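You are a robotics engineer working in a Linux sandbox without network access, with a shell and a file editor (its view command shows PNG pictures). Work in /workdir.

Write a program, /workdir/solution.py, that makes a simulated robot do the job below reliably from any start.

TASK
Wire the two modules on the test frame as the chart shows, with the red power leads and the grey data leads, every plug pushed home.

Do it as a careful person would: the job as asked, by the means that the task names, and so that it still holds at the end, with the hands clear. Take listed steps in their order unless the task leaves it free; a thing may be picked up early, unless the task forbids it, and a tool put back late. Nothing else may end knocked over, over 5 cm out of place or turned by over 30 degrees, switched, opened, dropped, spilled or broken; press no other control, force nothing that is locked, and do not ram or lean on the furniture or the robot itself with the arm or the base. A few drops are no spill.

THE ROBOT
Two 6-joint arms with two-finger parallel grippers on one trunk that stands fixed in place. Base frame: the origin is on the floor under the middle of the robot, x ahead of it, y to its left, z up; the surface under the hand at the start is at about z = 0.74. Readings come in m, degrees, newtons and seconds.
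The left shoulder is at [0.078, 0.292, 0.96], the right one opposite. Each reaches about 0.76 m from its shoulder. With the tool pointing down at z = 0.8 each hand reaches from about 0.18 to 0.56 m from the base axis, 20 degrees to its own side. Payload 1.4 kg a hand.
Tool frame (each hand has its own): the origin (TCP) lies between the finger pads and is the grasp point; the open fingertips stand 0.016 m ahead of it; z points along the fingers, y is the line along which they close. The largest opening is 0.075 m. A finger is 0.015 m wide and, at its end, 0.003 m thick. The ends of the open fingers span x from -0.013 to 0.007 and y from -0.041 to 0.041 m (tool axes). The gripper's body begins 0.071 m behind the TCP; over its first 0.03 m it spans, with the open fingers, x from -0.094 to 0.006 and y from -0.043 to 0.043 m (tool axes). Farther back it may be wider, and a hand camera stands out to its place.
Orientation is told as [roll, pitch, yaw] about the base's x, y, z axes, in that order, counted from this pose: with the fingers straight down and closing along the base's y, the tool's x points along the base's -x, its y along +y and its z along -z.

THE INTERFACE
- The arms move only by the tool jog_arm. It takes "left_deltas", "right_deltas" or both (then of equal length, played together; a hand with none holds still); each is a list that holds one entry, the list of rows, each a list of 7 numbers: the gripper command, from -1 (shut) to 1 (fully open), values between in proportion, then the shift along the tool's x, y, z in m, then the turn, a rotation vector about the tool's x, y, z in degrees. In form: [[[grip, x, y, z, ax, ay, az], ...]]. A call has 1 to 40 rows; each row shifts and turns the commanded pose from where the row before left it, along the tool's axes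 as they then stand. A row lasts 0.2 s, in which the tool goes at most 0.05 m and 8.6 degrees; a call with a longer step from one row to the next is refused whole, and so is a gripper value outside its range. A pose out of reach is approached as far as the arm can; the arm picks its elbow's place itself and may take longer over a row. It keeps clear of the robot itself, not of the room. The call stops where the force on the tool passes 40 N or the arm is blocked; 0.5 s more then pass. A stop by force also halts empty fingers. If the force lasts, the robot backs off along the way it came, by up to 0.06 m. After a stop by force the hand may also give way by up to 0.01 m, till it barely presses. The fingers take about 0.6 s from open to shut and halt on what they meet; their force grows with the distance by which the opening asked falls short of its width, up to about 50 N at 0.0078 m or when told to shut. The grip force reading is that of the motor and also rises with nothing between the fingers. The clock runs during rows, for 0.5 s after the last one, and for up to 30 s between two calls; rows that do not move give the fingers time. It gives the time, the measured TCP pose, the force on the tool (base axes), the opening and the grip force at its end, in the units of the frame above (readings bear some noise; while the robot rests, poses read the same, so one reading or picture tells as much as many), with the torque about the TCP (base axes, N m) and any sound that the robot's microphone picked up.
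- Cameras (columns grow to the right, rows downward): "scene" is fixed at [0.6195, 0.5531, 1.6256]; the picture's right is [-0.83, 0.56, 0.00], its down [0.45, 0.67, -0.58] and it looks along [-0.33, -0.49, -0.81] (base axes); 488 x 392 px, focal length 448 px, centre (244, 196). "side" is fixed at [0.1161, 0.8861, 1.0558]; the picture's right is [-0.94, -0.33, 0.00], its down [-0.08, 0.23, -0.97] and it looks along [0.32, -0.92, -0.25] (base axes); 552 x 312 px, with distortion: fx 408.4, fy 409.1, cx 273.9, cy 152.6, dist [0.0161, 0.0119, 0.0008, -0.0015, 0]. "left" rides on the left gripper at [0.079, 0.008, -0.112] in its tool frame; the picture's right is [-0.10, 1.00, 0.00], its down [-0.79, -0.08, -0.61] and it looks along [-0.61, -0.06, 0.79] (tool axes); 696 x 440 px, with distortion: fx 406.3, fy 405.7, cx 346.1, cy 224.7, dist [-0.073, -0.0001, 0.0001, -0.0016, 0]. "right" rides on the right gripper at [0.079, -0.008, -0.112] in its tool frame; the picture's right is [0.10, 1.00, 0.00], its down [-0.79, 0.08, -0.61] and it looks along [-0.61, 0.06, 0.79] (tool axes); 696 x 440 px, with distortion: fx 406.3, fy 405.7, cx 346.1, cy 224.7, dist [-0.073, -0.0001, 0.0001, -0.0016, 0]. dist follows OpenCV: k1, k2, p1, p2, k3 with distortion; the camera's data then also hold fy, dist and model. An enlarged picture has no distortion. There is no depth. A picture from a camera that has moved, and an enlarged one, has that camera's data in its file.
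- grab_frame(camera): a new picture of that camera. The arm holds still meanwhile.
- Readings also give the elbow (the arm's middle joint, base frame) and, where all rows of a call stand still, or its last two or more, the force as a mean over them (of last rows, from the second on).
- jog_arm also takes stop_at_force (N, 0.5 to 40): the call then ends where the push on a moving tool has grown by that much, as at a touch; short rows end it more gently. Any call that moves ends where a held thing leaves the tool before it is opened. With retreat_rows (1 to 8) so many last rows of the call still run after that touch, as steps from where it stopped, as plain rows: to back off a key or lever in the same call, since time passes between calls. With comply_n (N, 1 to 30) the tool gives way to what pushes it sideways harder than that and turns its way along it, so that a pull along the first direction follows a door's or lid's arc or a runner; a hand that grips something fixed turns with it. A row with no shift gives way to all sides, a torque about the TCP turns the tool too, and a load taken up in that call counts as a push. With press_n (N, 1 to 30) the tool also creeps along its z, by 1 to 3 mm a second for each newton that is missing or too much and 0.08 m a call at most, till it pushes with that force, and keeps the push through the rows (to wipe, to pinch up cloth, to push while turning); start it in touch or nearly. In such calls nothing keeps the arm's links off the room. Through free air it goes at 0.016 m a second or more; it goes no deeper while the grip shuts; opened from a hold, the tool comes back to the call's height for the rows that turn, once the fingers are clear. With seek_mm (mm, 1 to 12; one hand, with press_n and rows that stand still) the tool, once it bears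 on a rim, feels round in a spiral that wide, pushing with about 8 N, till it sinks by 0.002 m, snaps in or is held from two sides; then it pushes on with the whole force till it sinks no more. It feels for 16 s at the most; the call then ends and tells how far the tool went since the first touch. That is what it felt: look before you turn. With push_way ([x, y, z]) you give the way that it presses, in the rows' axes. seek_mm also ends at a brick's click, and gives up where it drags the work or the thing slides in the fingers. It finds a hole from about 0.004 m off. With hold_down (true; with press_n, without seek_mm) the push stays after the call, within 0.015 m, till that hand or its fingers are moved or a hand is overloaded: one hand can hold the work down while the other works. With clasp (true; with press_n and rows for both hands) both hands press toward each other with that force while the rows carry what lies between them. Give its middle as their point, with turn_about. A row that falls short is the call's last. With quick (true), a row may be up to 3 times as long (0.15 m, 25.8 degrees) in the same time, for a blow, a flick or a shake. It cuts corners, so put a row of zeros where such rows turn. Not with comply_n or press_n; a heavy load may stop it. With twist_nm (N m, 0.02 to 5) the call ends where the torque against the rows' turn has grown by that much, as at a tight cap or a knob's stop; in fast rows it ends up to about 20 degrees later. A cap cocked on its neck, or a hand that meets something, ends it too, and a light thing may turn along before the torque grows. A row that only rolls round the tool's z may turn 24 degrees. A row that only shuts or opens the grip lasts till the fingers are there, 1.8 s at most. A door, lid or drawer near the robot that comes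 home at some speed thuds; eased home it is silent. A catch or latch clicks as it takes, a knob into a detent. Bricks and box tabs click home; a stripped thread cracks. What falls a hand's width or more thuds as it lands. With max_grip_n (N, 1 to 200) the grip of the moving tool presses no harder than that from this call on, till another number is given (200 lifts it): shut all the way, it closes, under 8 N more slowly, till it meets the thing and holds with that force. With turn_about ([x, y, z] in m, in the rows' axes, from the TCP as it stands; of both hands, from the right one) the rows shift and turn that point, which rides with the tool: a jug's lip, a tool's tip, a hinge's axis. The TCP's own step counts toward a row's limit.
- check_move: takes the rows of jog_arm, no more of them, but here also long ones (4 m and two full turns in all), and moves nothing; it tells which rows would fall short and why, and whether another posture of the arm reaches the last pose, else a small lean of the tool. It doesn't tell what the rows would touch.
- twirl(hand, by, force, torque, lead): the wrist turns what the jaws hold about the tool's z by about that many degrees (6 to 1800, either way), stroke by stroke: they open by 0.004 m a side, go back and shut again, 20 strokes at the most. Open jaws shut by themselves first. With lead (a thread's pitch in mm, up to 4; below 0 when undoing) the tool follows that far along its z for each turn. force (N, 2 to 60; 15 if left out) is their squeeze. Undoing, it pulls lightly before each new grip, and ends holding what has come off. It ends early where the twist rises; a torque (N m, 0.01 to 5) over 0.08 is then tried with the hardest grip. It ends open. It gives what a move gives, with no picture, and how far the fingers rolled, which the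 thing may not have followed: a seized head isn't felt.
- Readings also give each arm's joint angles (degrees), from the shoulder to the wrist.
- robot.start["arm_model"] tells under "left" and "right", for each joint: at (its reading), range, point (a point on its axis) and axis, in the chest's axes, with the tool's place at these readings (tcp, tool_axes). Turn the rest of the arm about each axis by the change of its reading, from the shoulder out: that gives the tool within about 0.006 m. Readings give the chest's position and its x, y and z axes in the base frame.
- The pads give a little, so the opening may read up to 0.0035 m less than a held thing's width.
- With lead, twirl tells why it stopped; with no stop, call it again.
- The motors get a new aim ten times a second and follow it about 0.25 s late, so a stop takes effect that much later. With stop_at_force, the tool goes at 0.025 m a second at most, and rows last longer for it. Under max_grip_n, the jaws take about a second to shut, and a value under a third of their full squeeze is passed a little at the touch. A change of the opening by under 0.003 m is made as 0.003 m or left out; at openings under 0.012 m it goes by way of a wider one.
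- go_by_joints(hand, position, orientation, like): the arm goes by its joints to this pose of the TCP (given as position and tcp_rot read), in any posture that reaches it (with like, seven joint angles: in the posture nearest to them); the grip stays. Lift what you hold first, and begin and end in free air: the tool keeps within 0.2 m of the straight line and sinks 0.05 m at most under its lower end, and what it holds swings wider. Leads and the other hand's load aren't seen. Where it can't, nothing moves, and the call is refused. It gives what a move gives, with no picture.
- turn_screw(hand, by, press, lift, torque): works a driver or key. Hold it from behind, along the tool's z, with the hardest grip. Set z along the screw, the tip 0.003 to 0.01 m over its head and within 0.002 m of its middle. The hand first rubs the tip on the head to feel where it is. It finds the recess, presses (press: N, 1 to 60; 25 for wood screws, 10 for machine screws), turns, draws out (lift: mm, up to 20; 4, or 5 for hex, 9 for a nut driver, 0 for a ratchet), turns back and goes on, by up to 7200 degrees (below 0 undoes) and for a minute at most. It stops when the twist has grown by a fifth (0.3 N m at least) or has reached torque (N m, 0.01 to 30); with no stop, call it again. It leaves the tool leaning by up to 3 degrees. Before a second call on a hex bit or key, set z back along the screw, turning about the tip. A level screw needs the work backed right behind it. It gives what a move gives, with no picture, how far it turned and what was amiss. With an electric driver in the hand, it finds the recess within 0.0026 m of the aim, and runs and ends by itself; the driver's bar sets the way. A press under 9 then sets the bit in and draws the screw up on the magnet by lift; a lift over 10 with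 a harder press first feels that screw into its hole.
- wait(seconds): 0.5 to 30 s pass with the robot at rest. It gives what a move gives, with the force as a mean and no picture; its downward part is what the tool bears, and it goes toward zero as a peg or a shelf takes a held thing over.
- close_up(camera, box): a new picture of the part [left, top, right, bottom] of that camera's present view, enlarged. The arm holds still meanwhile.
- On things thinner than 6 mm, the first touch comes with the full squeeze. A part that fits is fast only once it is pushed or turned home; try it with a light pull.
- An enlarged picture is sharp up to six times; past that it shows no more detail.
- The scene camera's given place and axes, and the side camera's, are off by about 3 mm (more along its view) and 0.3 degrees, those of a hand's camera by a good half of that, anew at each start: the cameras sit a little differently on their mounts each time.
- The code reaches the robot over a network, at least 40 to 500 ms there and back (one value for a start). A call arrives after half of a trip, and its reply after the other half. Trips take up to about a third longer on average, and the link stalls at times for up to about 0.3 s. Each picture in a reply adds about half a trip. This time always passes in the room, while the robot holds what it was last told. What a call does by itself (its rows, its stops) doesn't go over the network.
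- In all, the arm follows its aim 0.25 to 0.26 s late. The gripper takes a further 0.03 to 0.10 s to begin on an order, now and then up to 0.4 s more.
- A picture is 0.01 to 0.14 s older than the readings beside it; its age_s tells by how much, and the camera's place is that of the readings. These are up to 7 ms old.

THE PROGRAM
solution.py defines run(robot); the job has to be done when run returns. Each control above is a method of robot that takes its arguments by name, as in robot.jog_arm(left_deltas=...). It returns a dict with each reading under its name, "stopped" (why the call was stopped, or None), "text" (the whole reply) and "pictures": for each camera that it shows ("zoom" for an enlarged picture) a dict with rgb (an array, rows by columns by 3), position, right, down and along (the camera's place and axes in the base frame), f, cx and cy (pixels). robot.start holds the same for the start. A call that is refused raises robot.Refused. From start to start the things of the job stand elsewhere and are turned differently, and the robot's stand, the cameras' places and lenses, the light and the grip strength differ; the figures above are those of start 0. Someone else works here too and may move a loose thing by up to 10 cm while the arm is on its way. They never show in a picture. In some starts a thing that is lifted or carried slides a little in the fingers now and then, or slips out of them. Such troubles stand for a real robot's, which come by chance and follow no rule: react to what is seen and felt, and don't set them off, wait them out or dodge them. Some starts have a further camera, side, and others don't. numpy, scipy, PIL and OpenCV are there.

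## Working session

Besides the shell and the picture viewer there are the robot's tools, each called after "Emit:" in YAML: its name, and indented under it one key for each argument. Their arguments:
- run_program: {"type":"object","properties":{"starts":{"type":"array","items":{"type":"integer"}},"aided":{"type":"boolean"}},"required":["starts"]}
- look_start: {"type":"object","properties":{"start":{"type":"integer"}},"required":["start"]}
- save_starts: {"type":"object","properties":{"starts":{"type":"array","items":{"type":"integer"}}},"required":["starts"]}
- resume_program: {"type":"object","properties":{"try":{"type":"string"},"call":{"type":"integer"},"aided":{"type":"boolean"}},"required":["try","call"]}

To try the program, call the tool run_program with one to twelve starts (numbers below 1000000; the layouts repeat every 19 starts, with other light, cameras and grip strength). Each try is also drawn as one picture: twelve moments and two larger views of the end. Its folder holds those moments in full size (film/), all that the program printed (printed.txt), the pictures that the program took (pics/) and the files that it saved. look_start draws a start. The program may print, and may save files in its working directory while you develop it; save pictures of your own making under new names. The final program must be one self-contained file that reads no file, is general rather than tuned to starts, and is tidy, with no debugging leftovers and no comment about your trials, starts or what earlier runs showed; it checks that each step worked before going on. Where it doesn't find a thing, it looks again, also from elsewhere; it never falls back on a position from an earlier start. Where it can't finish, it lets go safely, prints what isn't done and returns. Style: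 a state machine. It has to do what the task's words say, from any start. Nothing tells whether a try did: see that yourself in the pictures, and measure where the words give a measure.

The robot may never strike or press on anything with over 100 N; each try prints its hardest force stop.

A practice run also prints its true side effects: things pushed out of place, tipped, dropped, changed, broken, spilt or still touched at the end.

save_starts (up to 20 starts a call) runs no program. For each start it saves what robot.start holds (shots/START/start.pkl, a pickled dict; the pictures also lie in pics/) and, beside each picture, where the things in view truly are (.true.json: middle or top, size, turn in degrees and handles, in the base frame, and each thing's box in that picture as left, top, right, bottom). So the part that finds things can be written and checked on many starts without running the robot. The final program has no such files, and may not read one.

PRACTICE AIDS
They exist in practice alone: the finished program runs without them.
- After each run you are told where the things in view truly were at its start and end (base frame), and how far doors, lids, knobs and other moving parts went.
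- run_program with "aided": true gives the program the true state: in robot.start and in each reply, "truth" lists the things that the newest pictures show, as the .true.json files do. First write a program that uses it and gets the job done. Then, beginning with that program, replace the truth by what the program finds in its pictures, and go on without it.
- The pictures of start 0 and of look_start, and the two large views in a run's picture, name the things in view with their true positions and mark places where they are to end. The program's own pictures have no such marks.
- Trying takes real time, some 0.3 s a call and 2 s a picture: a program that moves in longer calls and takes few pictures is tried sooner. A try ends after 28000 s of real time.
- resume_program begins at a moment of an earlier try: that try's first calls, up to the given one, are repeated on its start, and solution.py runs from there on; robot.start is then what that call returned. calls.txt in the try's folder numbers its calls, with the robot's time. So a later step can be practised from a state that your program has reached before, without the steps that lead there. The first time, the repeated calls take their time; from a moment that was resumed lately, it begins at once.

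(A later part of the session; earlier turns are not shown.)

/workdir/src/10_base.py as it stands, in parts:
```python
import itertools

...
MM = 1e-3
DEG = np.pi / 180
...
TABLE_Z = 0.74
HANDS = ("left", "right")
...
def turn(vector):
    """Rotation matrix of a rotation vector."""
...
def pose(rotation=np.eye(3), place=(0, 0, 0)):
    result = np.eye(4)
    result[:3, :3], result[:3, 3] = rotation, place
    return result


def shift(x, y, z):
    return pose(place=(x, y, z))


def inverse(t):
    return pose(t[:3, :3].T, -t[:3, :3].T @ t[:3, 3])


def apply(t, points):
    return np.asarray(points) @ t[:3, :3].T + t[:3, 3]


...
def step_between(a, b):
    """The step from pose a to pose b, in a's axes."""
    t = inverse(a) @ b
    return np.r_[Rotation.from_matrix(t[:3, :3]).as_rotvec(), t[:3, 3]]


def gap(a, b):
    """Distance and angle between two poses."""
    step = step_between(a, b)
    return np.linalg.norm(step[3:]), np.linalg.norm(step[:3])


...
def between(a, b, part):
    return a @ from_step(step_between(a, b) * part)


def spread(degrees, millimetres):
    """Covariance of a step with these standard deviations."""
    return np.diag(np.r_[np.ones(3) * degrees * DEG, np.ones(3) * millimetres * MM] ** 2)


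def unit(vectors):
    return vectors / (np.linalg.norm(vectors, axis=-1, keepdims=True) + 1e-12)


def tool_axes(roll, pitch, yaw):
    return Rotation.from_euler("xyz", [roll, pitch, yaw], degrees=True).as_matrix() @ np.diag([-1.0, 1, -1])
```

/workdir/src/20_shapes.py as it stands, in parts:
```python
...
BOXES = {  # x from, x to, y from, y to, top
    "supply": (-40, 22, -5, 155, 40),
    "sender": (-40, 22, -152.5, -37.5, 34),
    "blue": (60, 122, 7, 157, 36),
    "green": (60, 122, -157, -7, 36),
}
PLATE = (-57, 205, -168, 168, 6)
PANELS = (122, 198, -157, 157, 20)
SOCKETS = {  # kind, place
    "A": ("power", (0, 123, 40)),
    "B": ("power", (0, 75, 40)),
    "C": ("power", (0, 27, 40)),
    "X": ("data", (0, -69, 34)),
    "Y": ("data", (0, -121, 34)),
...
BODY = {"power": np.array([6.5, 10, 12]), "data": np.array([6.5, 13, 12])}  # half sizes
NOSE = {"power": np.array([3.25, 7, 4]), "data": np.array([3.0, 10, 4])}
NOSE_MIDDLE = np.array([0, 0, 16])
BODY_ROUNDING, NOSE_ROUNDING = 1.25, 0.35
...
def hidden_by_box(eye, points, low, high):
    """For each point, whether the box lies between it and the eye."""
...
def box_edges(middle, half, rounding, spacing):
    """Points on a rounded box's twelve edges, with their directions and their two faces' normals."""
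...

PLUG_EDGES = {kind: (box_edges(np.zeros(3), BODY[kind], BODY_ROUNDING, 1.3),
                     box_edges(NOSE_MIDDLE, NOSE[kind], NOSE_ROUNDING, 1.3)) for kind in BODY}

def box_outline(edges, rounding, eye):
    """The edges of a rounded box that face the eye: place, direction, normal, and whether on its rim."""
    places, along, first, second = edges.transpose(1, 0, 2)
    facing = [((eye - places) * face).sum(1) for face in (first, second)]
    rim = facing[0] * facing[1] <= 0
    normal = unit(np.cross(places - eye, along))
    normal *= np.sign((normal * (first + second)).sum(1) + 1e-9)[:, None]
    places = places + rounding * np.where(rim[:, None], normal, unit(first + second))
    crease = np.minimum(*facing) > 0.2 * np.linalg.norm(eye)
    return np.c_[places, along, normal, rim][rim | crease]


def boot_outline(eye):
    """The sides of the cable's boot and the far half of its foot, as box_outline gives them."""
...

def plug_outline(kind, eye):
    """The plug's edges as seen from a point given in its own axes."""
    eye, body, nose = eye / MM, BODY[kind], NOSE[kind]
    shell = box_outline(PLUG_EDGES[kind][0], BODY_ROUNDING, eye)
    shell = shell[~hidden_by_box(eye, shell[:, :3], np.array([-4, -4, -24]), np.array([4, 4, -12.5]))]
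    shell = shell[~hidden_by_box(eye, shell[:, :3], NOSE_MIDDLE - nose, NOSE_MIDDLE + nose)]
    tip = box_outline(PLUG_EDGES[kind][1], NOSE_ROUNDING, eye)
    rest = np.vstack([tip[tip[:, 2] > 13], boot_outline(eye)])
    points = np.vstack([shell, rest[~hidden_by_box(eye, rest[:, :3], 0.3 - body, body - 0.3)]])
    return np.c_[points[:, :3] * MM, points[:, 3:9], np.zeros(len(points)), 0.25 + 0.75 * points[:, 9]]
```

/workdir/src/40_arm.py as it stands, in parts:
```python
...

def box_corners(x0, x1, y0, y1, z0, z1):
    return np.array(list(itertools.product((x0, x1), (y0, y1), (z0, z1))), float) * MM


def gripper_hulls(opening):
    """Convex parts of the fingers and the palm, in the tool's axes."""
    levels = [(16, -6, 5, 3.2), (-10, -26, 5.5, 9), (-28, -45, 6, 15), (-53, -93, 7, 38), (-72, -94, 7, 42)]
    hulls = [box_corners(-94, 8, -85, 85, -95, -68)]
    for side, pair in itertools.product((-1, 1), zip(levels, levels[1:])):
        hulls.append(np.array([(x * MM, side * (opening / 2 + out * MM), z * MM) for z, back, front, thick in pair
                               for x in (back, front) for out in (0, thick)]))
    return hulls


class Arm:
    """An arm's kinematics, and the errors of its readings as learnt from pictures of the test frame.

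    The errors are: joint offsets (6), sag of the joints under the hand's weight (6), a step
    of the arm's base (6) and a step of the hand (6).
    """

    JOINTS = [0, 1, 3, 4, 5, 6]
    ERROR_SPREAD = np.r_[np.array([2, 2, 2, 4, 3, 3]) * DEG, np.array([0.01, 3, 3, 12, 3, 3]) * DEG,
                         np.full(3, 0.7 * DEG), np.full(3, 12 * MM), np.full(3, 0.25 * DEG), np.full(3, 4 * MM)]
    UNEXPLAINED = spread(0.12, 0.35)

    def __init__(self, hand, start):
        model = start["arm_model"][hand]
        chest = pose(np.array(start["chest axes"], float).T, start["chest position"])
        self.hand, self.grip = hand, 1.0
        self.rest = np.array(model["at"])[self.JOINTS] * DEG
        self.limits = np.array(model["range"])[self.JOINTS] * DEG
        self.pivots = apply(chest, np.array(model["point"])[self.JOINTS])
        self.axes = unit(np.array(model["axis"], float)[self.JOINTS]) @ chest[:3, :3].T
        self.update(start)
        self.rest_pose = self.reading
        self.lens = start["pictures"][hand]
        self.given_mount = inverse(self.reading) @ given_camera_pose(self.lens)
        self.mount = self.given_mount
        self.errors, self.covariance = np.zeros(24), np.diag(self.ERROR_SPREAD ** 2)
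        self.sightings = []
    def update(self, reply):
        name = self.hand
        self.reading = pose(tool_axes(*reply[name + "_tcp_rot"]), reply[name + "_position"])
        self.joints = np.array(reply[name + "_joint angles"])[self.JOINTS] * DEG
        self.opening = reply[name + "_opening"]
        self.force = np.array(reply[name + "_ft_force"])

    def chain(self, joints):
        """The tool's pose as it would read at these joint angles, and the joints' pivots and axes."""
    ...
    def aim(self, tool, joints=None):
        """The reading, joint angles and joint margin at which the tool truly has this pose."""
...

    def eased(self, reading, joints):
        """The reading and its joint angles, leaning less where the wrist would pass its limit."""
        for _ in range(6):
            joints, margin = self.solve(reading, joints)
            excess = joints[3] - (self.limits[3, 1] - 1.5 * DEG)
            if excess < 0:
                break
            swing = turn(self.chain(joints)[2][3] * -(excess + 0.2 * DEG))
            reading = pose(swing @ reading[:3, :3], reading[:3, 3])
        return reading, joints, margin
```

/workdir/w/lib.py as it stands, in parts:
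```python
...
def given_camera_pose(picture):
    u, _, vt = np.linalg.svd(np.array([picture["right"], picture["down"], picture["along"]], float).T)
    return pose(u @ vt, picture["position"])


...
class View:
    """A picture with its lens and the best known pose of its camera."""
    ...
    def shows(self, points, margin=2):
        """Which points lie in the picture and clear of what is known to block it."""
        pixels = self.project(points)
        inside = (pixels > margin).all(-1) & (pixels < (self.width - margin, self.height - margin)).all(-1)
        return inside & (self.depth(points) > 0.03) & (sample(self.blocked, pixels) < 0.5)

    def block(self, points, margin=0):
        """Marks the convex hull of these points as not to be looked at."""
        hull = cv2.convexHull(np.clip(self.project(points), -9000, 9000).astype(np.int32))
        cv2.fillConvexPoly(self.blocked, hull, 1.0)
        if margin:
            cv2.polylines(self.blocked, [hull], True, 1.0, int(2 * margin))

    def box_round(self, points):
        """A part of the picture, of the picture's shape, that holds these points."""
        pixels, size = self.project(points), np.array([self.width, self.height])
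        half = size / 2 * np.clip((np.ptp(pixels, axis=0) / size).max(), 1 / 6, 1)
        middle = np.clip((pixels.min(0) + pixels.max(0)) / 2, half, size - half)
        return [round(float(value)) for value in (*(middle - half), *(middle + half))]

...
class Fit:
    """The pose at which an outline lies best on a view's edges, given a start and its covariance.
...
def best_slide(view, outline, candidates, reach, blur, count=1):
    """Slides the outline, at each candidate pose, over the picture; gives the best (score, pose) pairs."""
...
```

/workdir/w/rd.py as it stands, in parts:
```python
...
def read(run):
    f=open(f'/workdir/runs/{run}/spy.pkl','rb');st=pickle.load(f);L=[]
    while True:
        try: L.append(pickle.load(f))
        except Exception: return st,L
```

View /workdir/w/a.png

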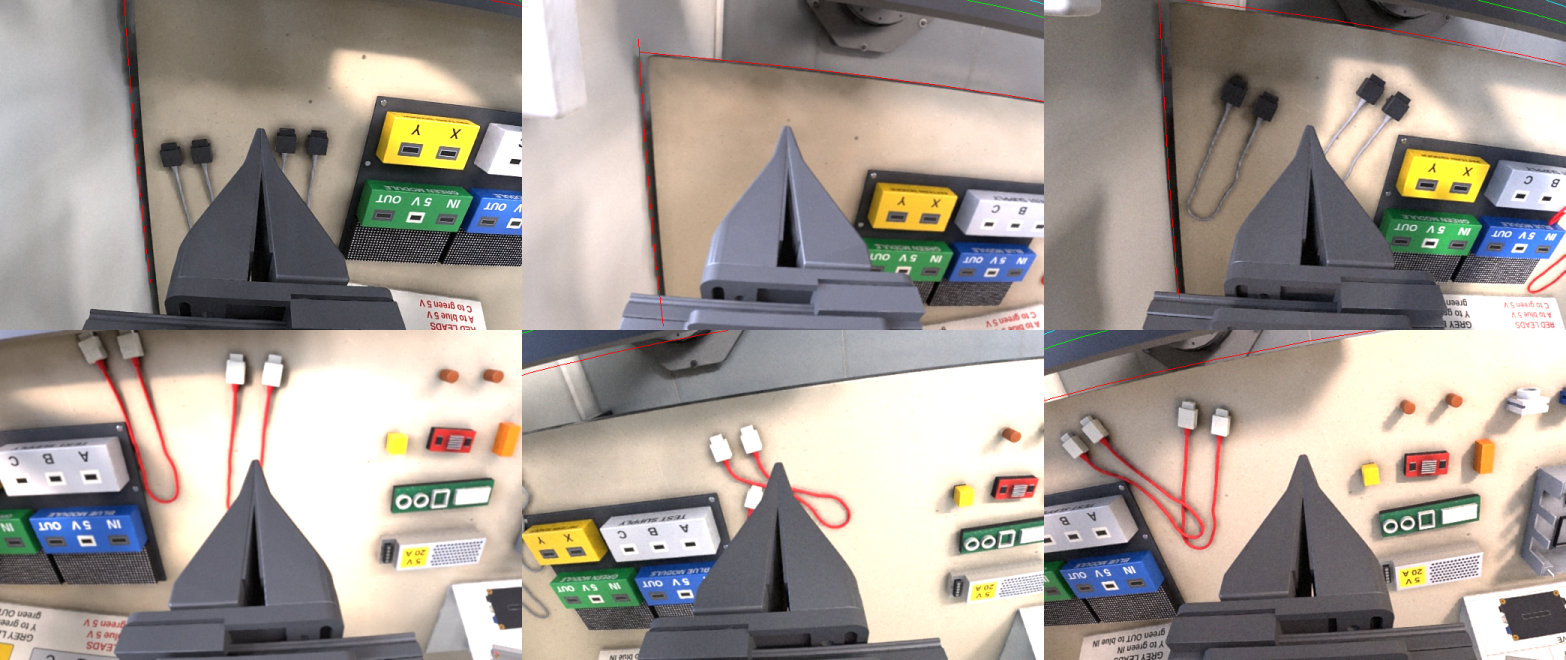

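```bash
cd /workdir; cp -r src w/src_old; python3 - <<'E'
p='src/20_shapes.py';s=open(p).read()
i=s.index('PLUG_EDGES =');j=s.index('def box_outline')
s=s[:i]+s[j:]
i=s.index('def plug_outline')
s=s[:i]+'''def box_corners(x0, x1, y0, y1, z0, z1):
    return np.array(list(itertools.product((x0, x1), (y0, y1), (z0, z1))), float) * MM


class Shape:
    """A plug's shape. Edgewise, it is turned a quarter round its nose, so that y lies across its thickness."""

    def __init__(self, kind, edgewise):
        order = [1, 0, 2] if edgewise else [0, 1, 2]
        self.kind, self.edgewise = kind, edgewise
        self.body, self.nose = BODY[kind][order], NOSE[kind][order]
        self.width = 2 * self.body[1] * MM
        self.body_edges = box_edges(np.zeros(3), self.body, BODY_ROUNDING, 1.3)
        self.nose_edges = box_edges(NOSE_MIDDLE, self.nose, NOSE_ROUNDING, 1.3)
        signs = box_corners(-1, 1, -1, 1, -1, 1)
        self.hulls = [signs * self.body, signs * self.nose + NOSE_MIDDLE * MM, box_corners(-4, 4, -4, 4, -22, -12)]
        self.corners = np.vstack(self.hulls[:2])

    def outline(self, eye):
        """The plug's edges as seen from a point given in its own axes."""
        eye, body, nose = eye / MM, self.body, self.nose
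        shell = box_outline(self.body_edges, BODY_ROUNDING, eye)
        shell = shell[~hidden_by_box(eye, shell[:, :3], np.array([-4, -4, -24]), np.array([4, 4, -12.5]))]
        shell = shell[~hidden_by_box(eye, shell[:, :3], NOSE_MIDDLE - nose, NOSE_MIDDLE + nose)]
        tip = box_outline(self.nose_edges, NOSE_ROUNDING, eye)
        rest = np.vstack([tip[tip[:, 2] > 13], boot_outline(eye)])
        points = np.vstack([shell, rest[~hidden_by_box(eye, rest[:, :3], 0.3 - body, body - 0.3)]])
        return np.c_[points[:, :3] * MM, points[:, 3:9], np.zeros(len(points)), 0.25 + 0.75 * points[:, 9]]


SHAPES = {(kind, edgewise): Shape(kind, edgewise) for kind in BODY for edgewise in (False, True)}

# The hand, in the tool's axes. A finger is given by levels: z, x from, x to, thickness.
FINGER = np.array([(16, -6, 5, 3.2), (5, -16.8, 5.2, 5.7), (-10, -26, 5.5, 9), (-28, -45, 6, 15), (-53, -93, 7, 38),
                   (-72, -94, 7, 42)])
PALM, CAMERA, WRIST = (-94, 8, -85, 85, -95, -68), (52, 106, -30, 30, -140, -92), (-82, -4, -40, 40, -240, -95)


def finger_level(level, opening, side):
    z, back, front, thickness = level * MM
    return np.array([(x, side * (opening / 2 + out), z) for x in (back, front) for out in (0, thickness)])


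def gripper_hulls(opening):
    """Convex parts of the fingers and the palm."""
    return [box_corners(*PALM)] + [np.vstack([finger_level(level, opening, side) for level in pair])
                                   for side in (-1, 1) for pair in zip(FINGER, FINGER[1:])]


@functools.lru_cache
def hand_points(opening):
    """Points all over the hand, close enough together to stand for it."""
    points = []
    for z, side in itertools.product(np.arange(16, -72, -2.0), (-1, 1)):
        level = np.array([np.interp(-z, -FINGER[:, 0], column) for column in FINGER.T])
        a, b, c, d = finger_level(level, opening, side)
        points += [np.linspace(a, b, 4), np.linspace(b, d, 9), c[None]]
    for x0, x1, y0, y1, z0, z1 in (PALM, CAMERA, WRIST):
        grid = itertools.product(np.linspace(x0, x1, 7), np.linspace(y0, y1, 9), np.linspace(z0, z1, 4))
        points.append(np.array(list(grid)) * MM)
    return np.vstack(points)
'''
open(p,'w').write(s)
p='src/10_base.py';s=open(p).read();s=s.replace('import itertools','import functools\nimport itertools');open(p,'w').write(s)
p='src/40_arm.py';s=open(p).read();s=s[:s.index('def box_corners')]+s[s.index('class Arm'):];s=s.replace('margin\n\n\n\n    def eased','margin\n\n    def eased').rstrip()+'\n\n\n';open(p,'w').write(s)
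E
cat > src/50_rig.py <<'E'
# ---------------------------------------------------------------- moving and looking

STILL = np.zeros(6)
PLATFORM = box_corners(-300, 152, -450, 450, 775, 852)


class Rig:
    """The robot's controls, in terms of true poses."""

    def __init__(self, robot):
        self.robot = robot
        self.arms = {hand: Arm(hand, robot.start) for hand in HANDS}
        self.heard = ""

    def other(self, arm):
        return self.arms[HANDS[arm.hand == "left"]]

    def jog(self, arm, steps, **options):
        """Plays the steps, in as many calls as it takes; gives why they were stopped, or None."""
        for first in range(0, len(steps), 40):
            rows = [[arm.grip, *map(float, step[3:]), *map(float, step[:3] / DEG)] for step in steps[first:first + 40]]
            reply = self.robot.jog_arm(**{arm.hand + "_deltas": [rows]}, **options)
            self.heard += str(reply.get("heard") or "")
            for each in self.arms.values():
                each.update(reply)
            if reply["stopped"]:
                return reply["stopped"]
        return None

    def follow(self, arm, readings, stride, swing, **options):
        """Goes from the first of these readings through the others, by at most stride (m) and swing a row."""
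        steps = []
        for here, there in zip(readings, readings[1:]):
            distance, angle = gap(here, there)
            count = int(max(1, np.ceil(distance / stride), np.ceil(angle / swing)))
            stations = [between(here, there, k / count) for k in range(count + 1)]
            steps += [step_between(a, b) for a, b in zip(stations, stations[1:])]
        return self.jog(arm, steps, **options)

    def move(self, arm, *tools, stride=0.01, swing=5 * DEG, **options):
        """Takes the tool through these poses on straight lines."""
        readings, joints = [arm.reading], arm.joints
        for tool in tools:
            reading, joints, _ = arm.eased(arm.aim(tool, joints)[0], joints)
            readings.append(reading)
        return self.follow(arm, readings, stride, swing, **options)

    def sweep(self, arm, *tools, stride=0.03, **options):
        """Takes the tool through these poses, turning the joints evenly in between."""
        readings, joints = [arm.reading], arm.joints
        for tool in tools:
            reading, goal, margin = arm.eased(arm.aim(tool)[0], arm.rest)
            if margin < 0:
                return "out of reach"
            distance, angle = gap(readings[-1], reading)
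            count = int(max(1, np.ceil(1.15 * distance / stride), np.ceil(np.abs(goal - joints).max() / (7 * DEG)),
                            np.ceil(angle / (7 * DEG))))
            readings += [arm.chain(joints + (goal - joints) * k / count)[0] for k in range(1, count + 1)]
            joints = goal
        return self.follow(arm, readings, 0.048, 8.4 * DEG, **options)

    def set_opening(self, arm, opening, **options):
        arm.grip = float(np.clip(opening / 0.0375 - 1, -1, 1))
        return self.jog(arm, [STILL] * 3, **options)

    def picture(self, camera, box=None):
        if box is None:
            return self.robot.grab_frame(camera=camera)["pictures"][camera]
        return self.robot.close_up(camera=camera, box=box)["pictures"]["zoom"]

    def look(self, arm, points=None, blocking=True):
        """A view from this arm's camera, enlarged to the given points."""
        box = None if points is None else View(arm.lens, arm.camera).box_round(points)
        picture = self.picture(arm.hand, box)
        arm.reading = given_camera_pose(picture) @ inverse(arm.given_mount)
        view = View(picture, arm.camera)
        if blocking:
            for hull in gripper_hulls(arm.opening):
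                view.block(apply(arm.tool, hull), 3)
        return view


E
cat > src/70_plugs.py <<'E'

# ---------------------------------------------------------------- plugs: their poses, and how to take them

def cube(place, half):
    return np.array(place) + box_corners(-half, half, -half, half, -half, half)


def lying(place, heading, tilt=0.0, roll=0.0):
    """Pose of a plug whose nose has this heading and dips by the tilt."""
    return pose(turn(Z * heading) @ turn(Y * tilt) @ np.c_[Z, -Y, X] @ turn(Z * roll), place)


def attitude(plug):
    """Heading, tilt and roll of a plug's pose."""
    return np.arctan2(plug[1, 2], plug[0, 2]), -np.arcsin(plug[2, 2]), np.arctan2(-plug[2, 1], plug[2, 0])


def wrapped(angle):
    return (angle + np.pi) % (2 * np.pi) - np.pi


def lean_of(held):
    """The angle from a held plug's nose to the fingers; it is the hand's lean when the plug stands upright."""
    return np.arctan2(held[0, 2], held[2, 2])


def fit_plug(view, shape, candidates, reach, covariance, expected=None, count=4):
    """The best fit of a plug that is within reach (mm) of one of the candidate poses; None if none shows."""
    millimetre = view.focal[0] * MM / view.depth(candidates[0][:3, 3])
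    blur = max(1.2, min(0.8, 0.06 * reach + 0.1) * millimetre)
    starts = [where for _, where in best_slide(view, shape.outline, candidates, reach * millimetre, blur, count)]
    reaches = np.maximum(np.array([2.2, 1.5, 1.0, 0.7, 0.5]) * millimetre, 2.5)
    fits = [Fit(view, shape.outline, start, covariance, reaches, expected) for start in starts]
    return max(fits, key=lambda fit: fit.support * fit.amount ** 0.3, default=None)


def fit_lying(view, shape, place, headings):
    """A plug that lies near this place, rolled and tilted in any way."""
    candidates = [lying(place, heading, tilt * DEG, roll * DEG)
                  for heading in headings for tilt in (0, 16) for roll in np.arange(0, 180, 22.5)]
    fit = fit_plug(view, shape, candidates, 12, spread(15, 8), count=6)
    if fit is None or not fit.amount:
        return None
    height = apply(fit.pose, shape.corners)[:, 2].min() - TABLE_Z
    sight = unit(fit.pose[:3, 3] - view.eye)
    rested = pose(place=sight * -(height + 0.4 * MM) / sight[2]) @ fit.pose
    return fit_plug(view, shape, [rested], 1.5, spread(8, 2), rested) if height < 6 * MM else fit


def fit_held(view, shape, tool, held, angles, reach):
    """A plug between the fingers, turned by one of the angles from where it is thought to be held."""
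    centred = pose(turn(Y * lean_of(held)), held[:3, 3] * (1, 0, 1))
    sight = unit(centred[:3, 3] - apply(inverse(tool), view.eye)) * (1, 0, 1)
    depths = (-0.6 * reach * MM, 0, 0.6 * reach * MM) if reach > 3 else (0,)
    candidates = [tool @ pose(place=sight * depth) @ centred @ pose(turn(Y * angle * DEG))
                  for angle in angles for depth in depths]
    covariance = np.diag(np.r_[1.5 * DEG, max(angles) * DEG, 1.5 * DEG, reach * MM, 1 * MM, reach * MM] ** 2)
    return fit_plug(view, shape, candidates, reach + 1, covariance, tool @ centred)


class Terrain:
    """What the hand has to keep clear of: blocks that stand on the table, each in axes of its own."""

    ROOM = [(-300, 900, -900, -482, 900), (225, 900, -330, 330, 30), (255, 900, -330, 330, 100),
            (300, 900, -330, 330, 270), (-200, 900, 470, 900, 45)]

    def __init__(self, frame, seated=(), loose=()):
        self.blocks = [(frame, block) for block in (*BOXES.values(), PLATE, PANELS, *self.ROOM)]
        for kind, (x, y, z) in map(SOCKETS.get, seated):
            self.blocks.append((frame, (x - 6.5, x + 6.5, y - BODY[kind][1], y + BODY[kind][1], z + 24)))
            self.blocks.append((frame, (x - 4, x + 4, y - 4, y + 4, z + 38)))
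        for place, heading in loose:
            self.blocks.append((pose(turn(Z * heading), (*place[:2], TABLE_Z)), (-14, 20, -10, 10, 13)))

    def clearance(self, points):
        least = (points[:, 2].min() - TABLE_Z) / MM
        for where, (x0, x1, y0, y1, top) in self.blocks:
            x, y, z = apply(inverse(where), points).T / MM
            least = min(least, np.maximum.reduce([x0 - x, x - x1, y0 - y, y - y1, z - top]).min())
        return least * MM

    def room_for(self, tool, opening):
        return self.clearance(apply(tool, hand_points(round(opening, 3))))

    def raised(self, tool, opening, clearance):
        """The tool's pose, raised till the hand has this clearance (by 0.1 m at most)."""
        for height in np.arange(0, 0.1, 0.005):
            if self.room_for(shift(0, 0, height) @ tool, opening) >= clearance:
                break
        return shift(0, 0, height) @ tool


class Grasp:
    """A way to take a lying plug: across which faces, and with how much of a lean toward its nose."""

    PLAY = 12 * MM

    def __init__(self, plug, kind, quarter, lean, depth):
        self.shape = SHAPES[kind, quarter % 2 == 1]
        self.quarter, self.lean, self.depth = quarter, lean, depth
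        self.opening = self.shape.width + self.PLAY
        self.plug = plug @ pose(turn(Z * quarter * np.pi / 2))
        heading, tilt, self.roll = attitude(self.plug)
        self.followed = np.clip(self.roll, -28 * DEG, 28 * DEG)
        axes = turn(Y * (lean - 90) * DEG)
        tips = np.array([(5, 0, 16), (-6, 0, 16), (-16.8, 0, 5)]) @ axes.T
        self.held = inverse(pose(axes, np.array([-depth - tips[:, 0].min(), 0, 2.5 - tips[:2, 2].mean()]) * MM))
        self.tool = lying(plug[:3, 3], heading, tilt, self.followed) @ inverse(self.held)


def plan_grasp(arm, terrain, plug, kind):
    """The best grasp that is clear and within reach, or None."""
    best, best_score = None, -np.inf
    for quarter in range(4):
        roll = abs(attitude(plug @ pose(turn(Z * quarter * np.pi / 2)))[2]) / DEG
        if roll > 60:
            continue
        for lean, depth in itertools.product(range(50, -16, -5), (4, 2.5, 1, -0.5)):
            score = min(lean, 30) + 0.1 * lean + 6 * depth - 1.5 * roll - 15 * (quarter % 2)
            grasp = Grasp(plug, kind, quarter, lean, depth)
            heel = apply(grasp.tool, [(-0.093, side * 0.055, -0.053) for side in (-1, 1)])
            if (score > best_score and heel[:, 2].min() > TABLE_Z + 8 * MM
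                    and terrain.room_for(grasp.tool, grasp.opening) > 2 * MM and arm.aim(grasp.tool)[2] > 3 * DEG):
                best, best_score = grasp, score
    return best


def viewpoint(arm, terrain, place, yaw):
    """A pose of the open hand from which its camera sees this place well, or None."""
    for turned, pitch in itertools.product((yaw, yaw / 2, 0), (0, -15, 15, 25, -30)):
        tool = pose(tool_axes(0, pitch, turned / DEG), place) @ shift(0.014, 0, -0.065)
        tool = terrain.raised(tool, 0.075, 12 * MM)
        eye = apply(tool, arm.mount[:3, 3])
        if (not hidden_by_box(eye, cube(place, 20), PLATFORM[0], PLATFORM[-1]).any()
                and terrain.room_for(tool, 0.075) > 10 * MM and arm.aim(tool)[2] > 3 * DEG):
            return tool
    return None


def seat(frame, socket, yaw):
    """Pose of a plug that is home in the socket, for a hand of this yaw (degrees)."""
    return frame @ pose(tool_axes(0, 0, yaw), (np.array(SOCKETS[socket][1]) + (0, 0, 12)) * MM)


def upright_grip(lean):
    """Pose in the hand of a plug that is held for pushing in."""
    axes = turn(Y * lean)
    return pose(axes, np.array([-1, 0, 16]) * MM - axes[:, 2] * 4 * MM)


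def least_lean(arm, where):
    """The least lean at which the arm reaches a seat and the space over it."""
    for lean in np.arange(6, 60, 2) * DEG:
        if all(arm.aim(shift(0, 0, up) @ where @ inverse(upright_grip(lean)))[2] > 6 * DEG for up in (0, 0.035)):
            return lean
    return np.pi / 2


E
sed -n '/def aim/,$p' src/40_arm.py; python3 - <<'E'
import pickle
st=pickle.load(open('/workdir/shots/0/start.pkl','rb'));print(st['arm_model']['left']['range'],st['arm_model']['left']['at'])
E
```

```text
    def aim(self, tool, joints=None):
        """The reading, joint angles and joint margin at which the tool truly has this pose."""
        joints, reading = self.rest if joints is None else joints, tool
        for _ in range(3):
            reading = reading @ inverse(self.tool_at(joints, reading)) @ tool
            joints, margin = self.solve(reading, joints)
        return reading, joints, margin

    def eased(self, reading, joints):
        """The reading and its joint angles, leaning less where the wrist would pass its limit."""
        for _ in range(6):
            joints, margin = self.solve(reading, joints)
            excess = joints[3] - (self.limits[3, 1] - 1.5 * DEG)
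            if excess < 0:
                break
            swing = turn(self.chain(joints)[2][3] * -(excess + 0.2 * DEG))
            reading = pose(swing @ reading[:3, :3], reading[:3, 3])
        return reading, joints, margin


[[-148.0, 173.0], [-88.0, 118.0], [0.0, 0.0], [2.0, 175.0], [-88.0, 88.0], [2.0, 178.0], [-118.0, 118.0]] [24.64, 5.5, 0.0, 88.57, 86.35, 89.9, 24.44]
```

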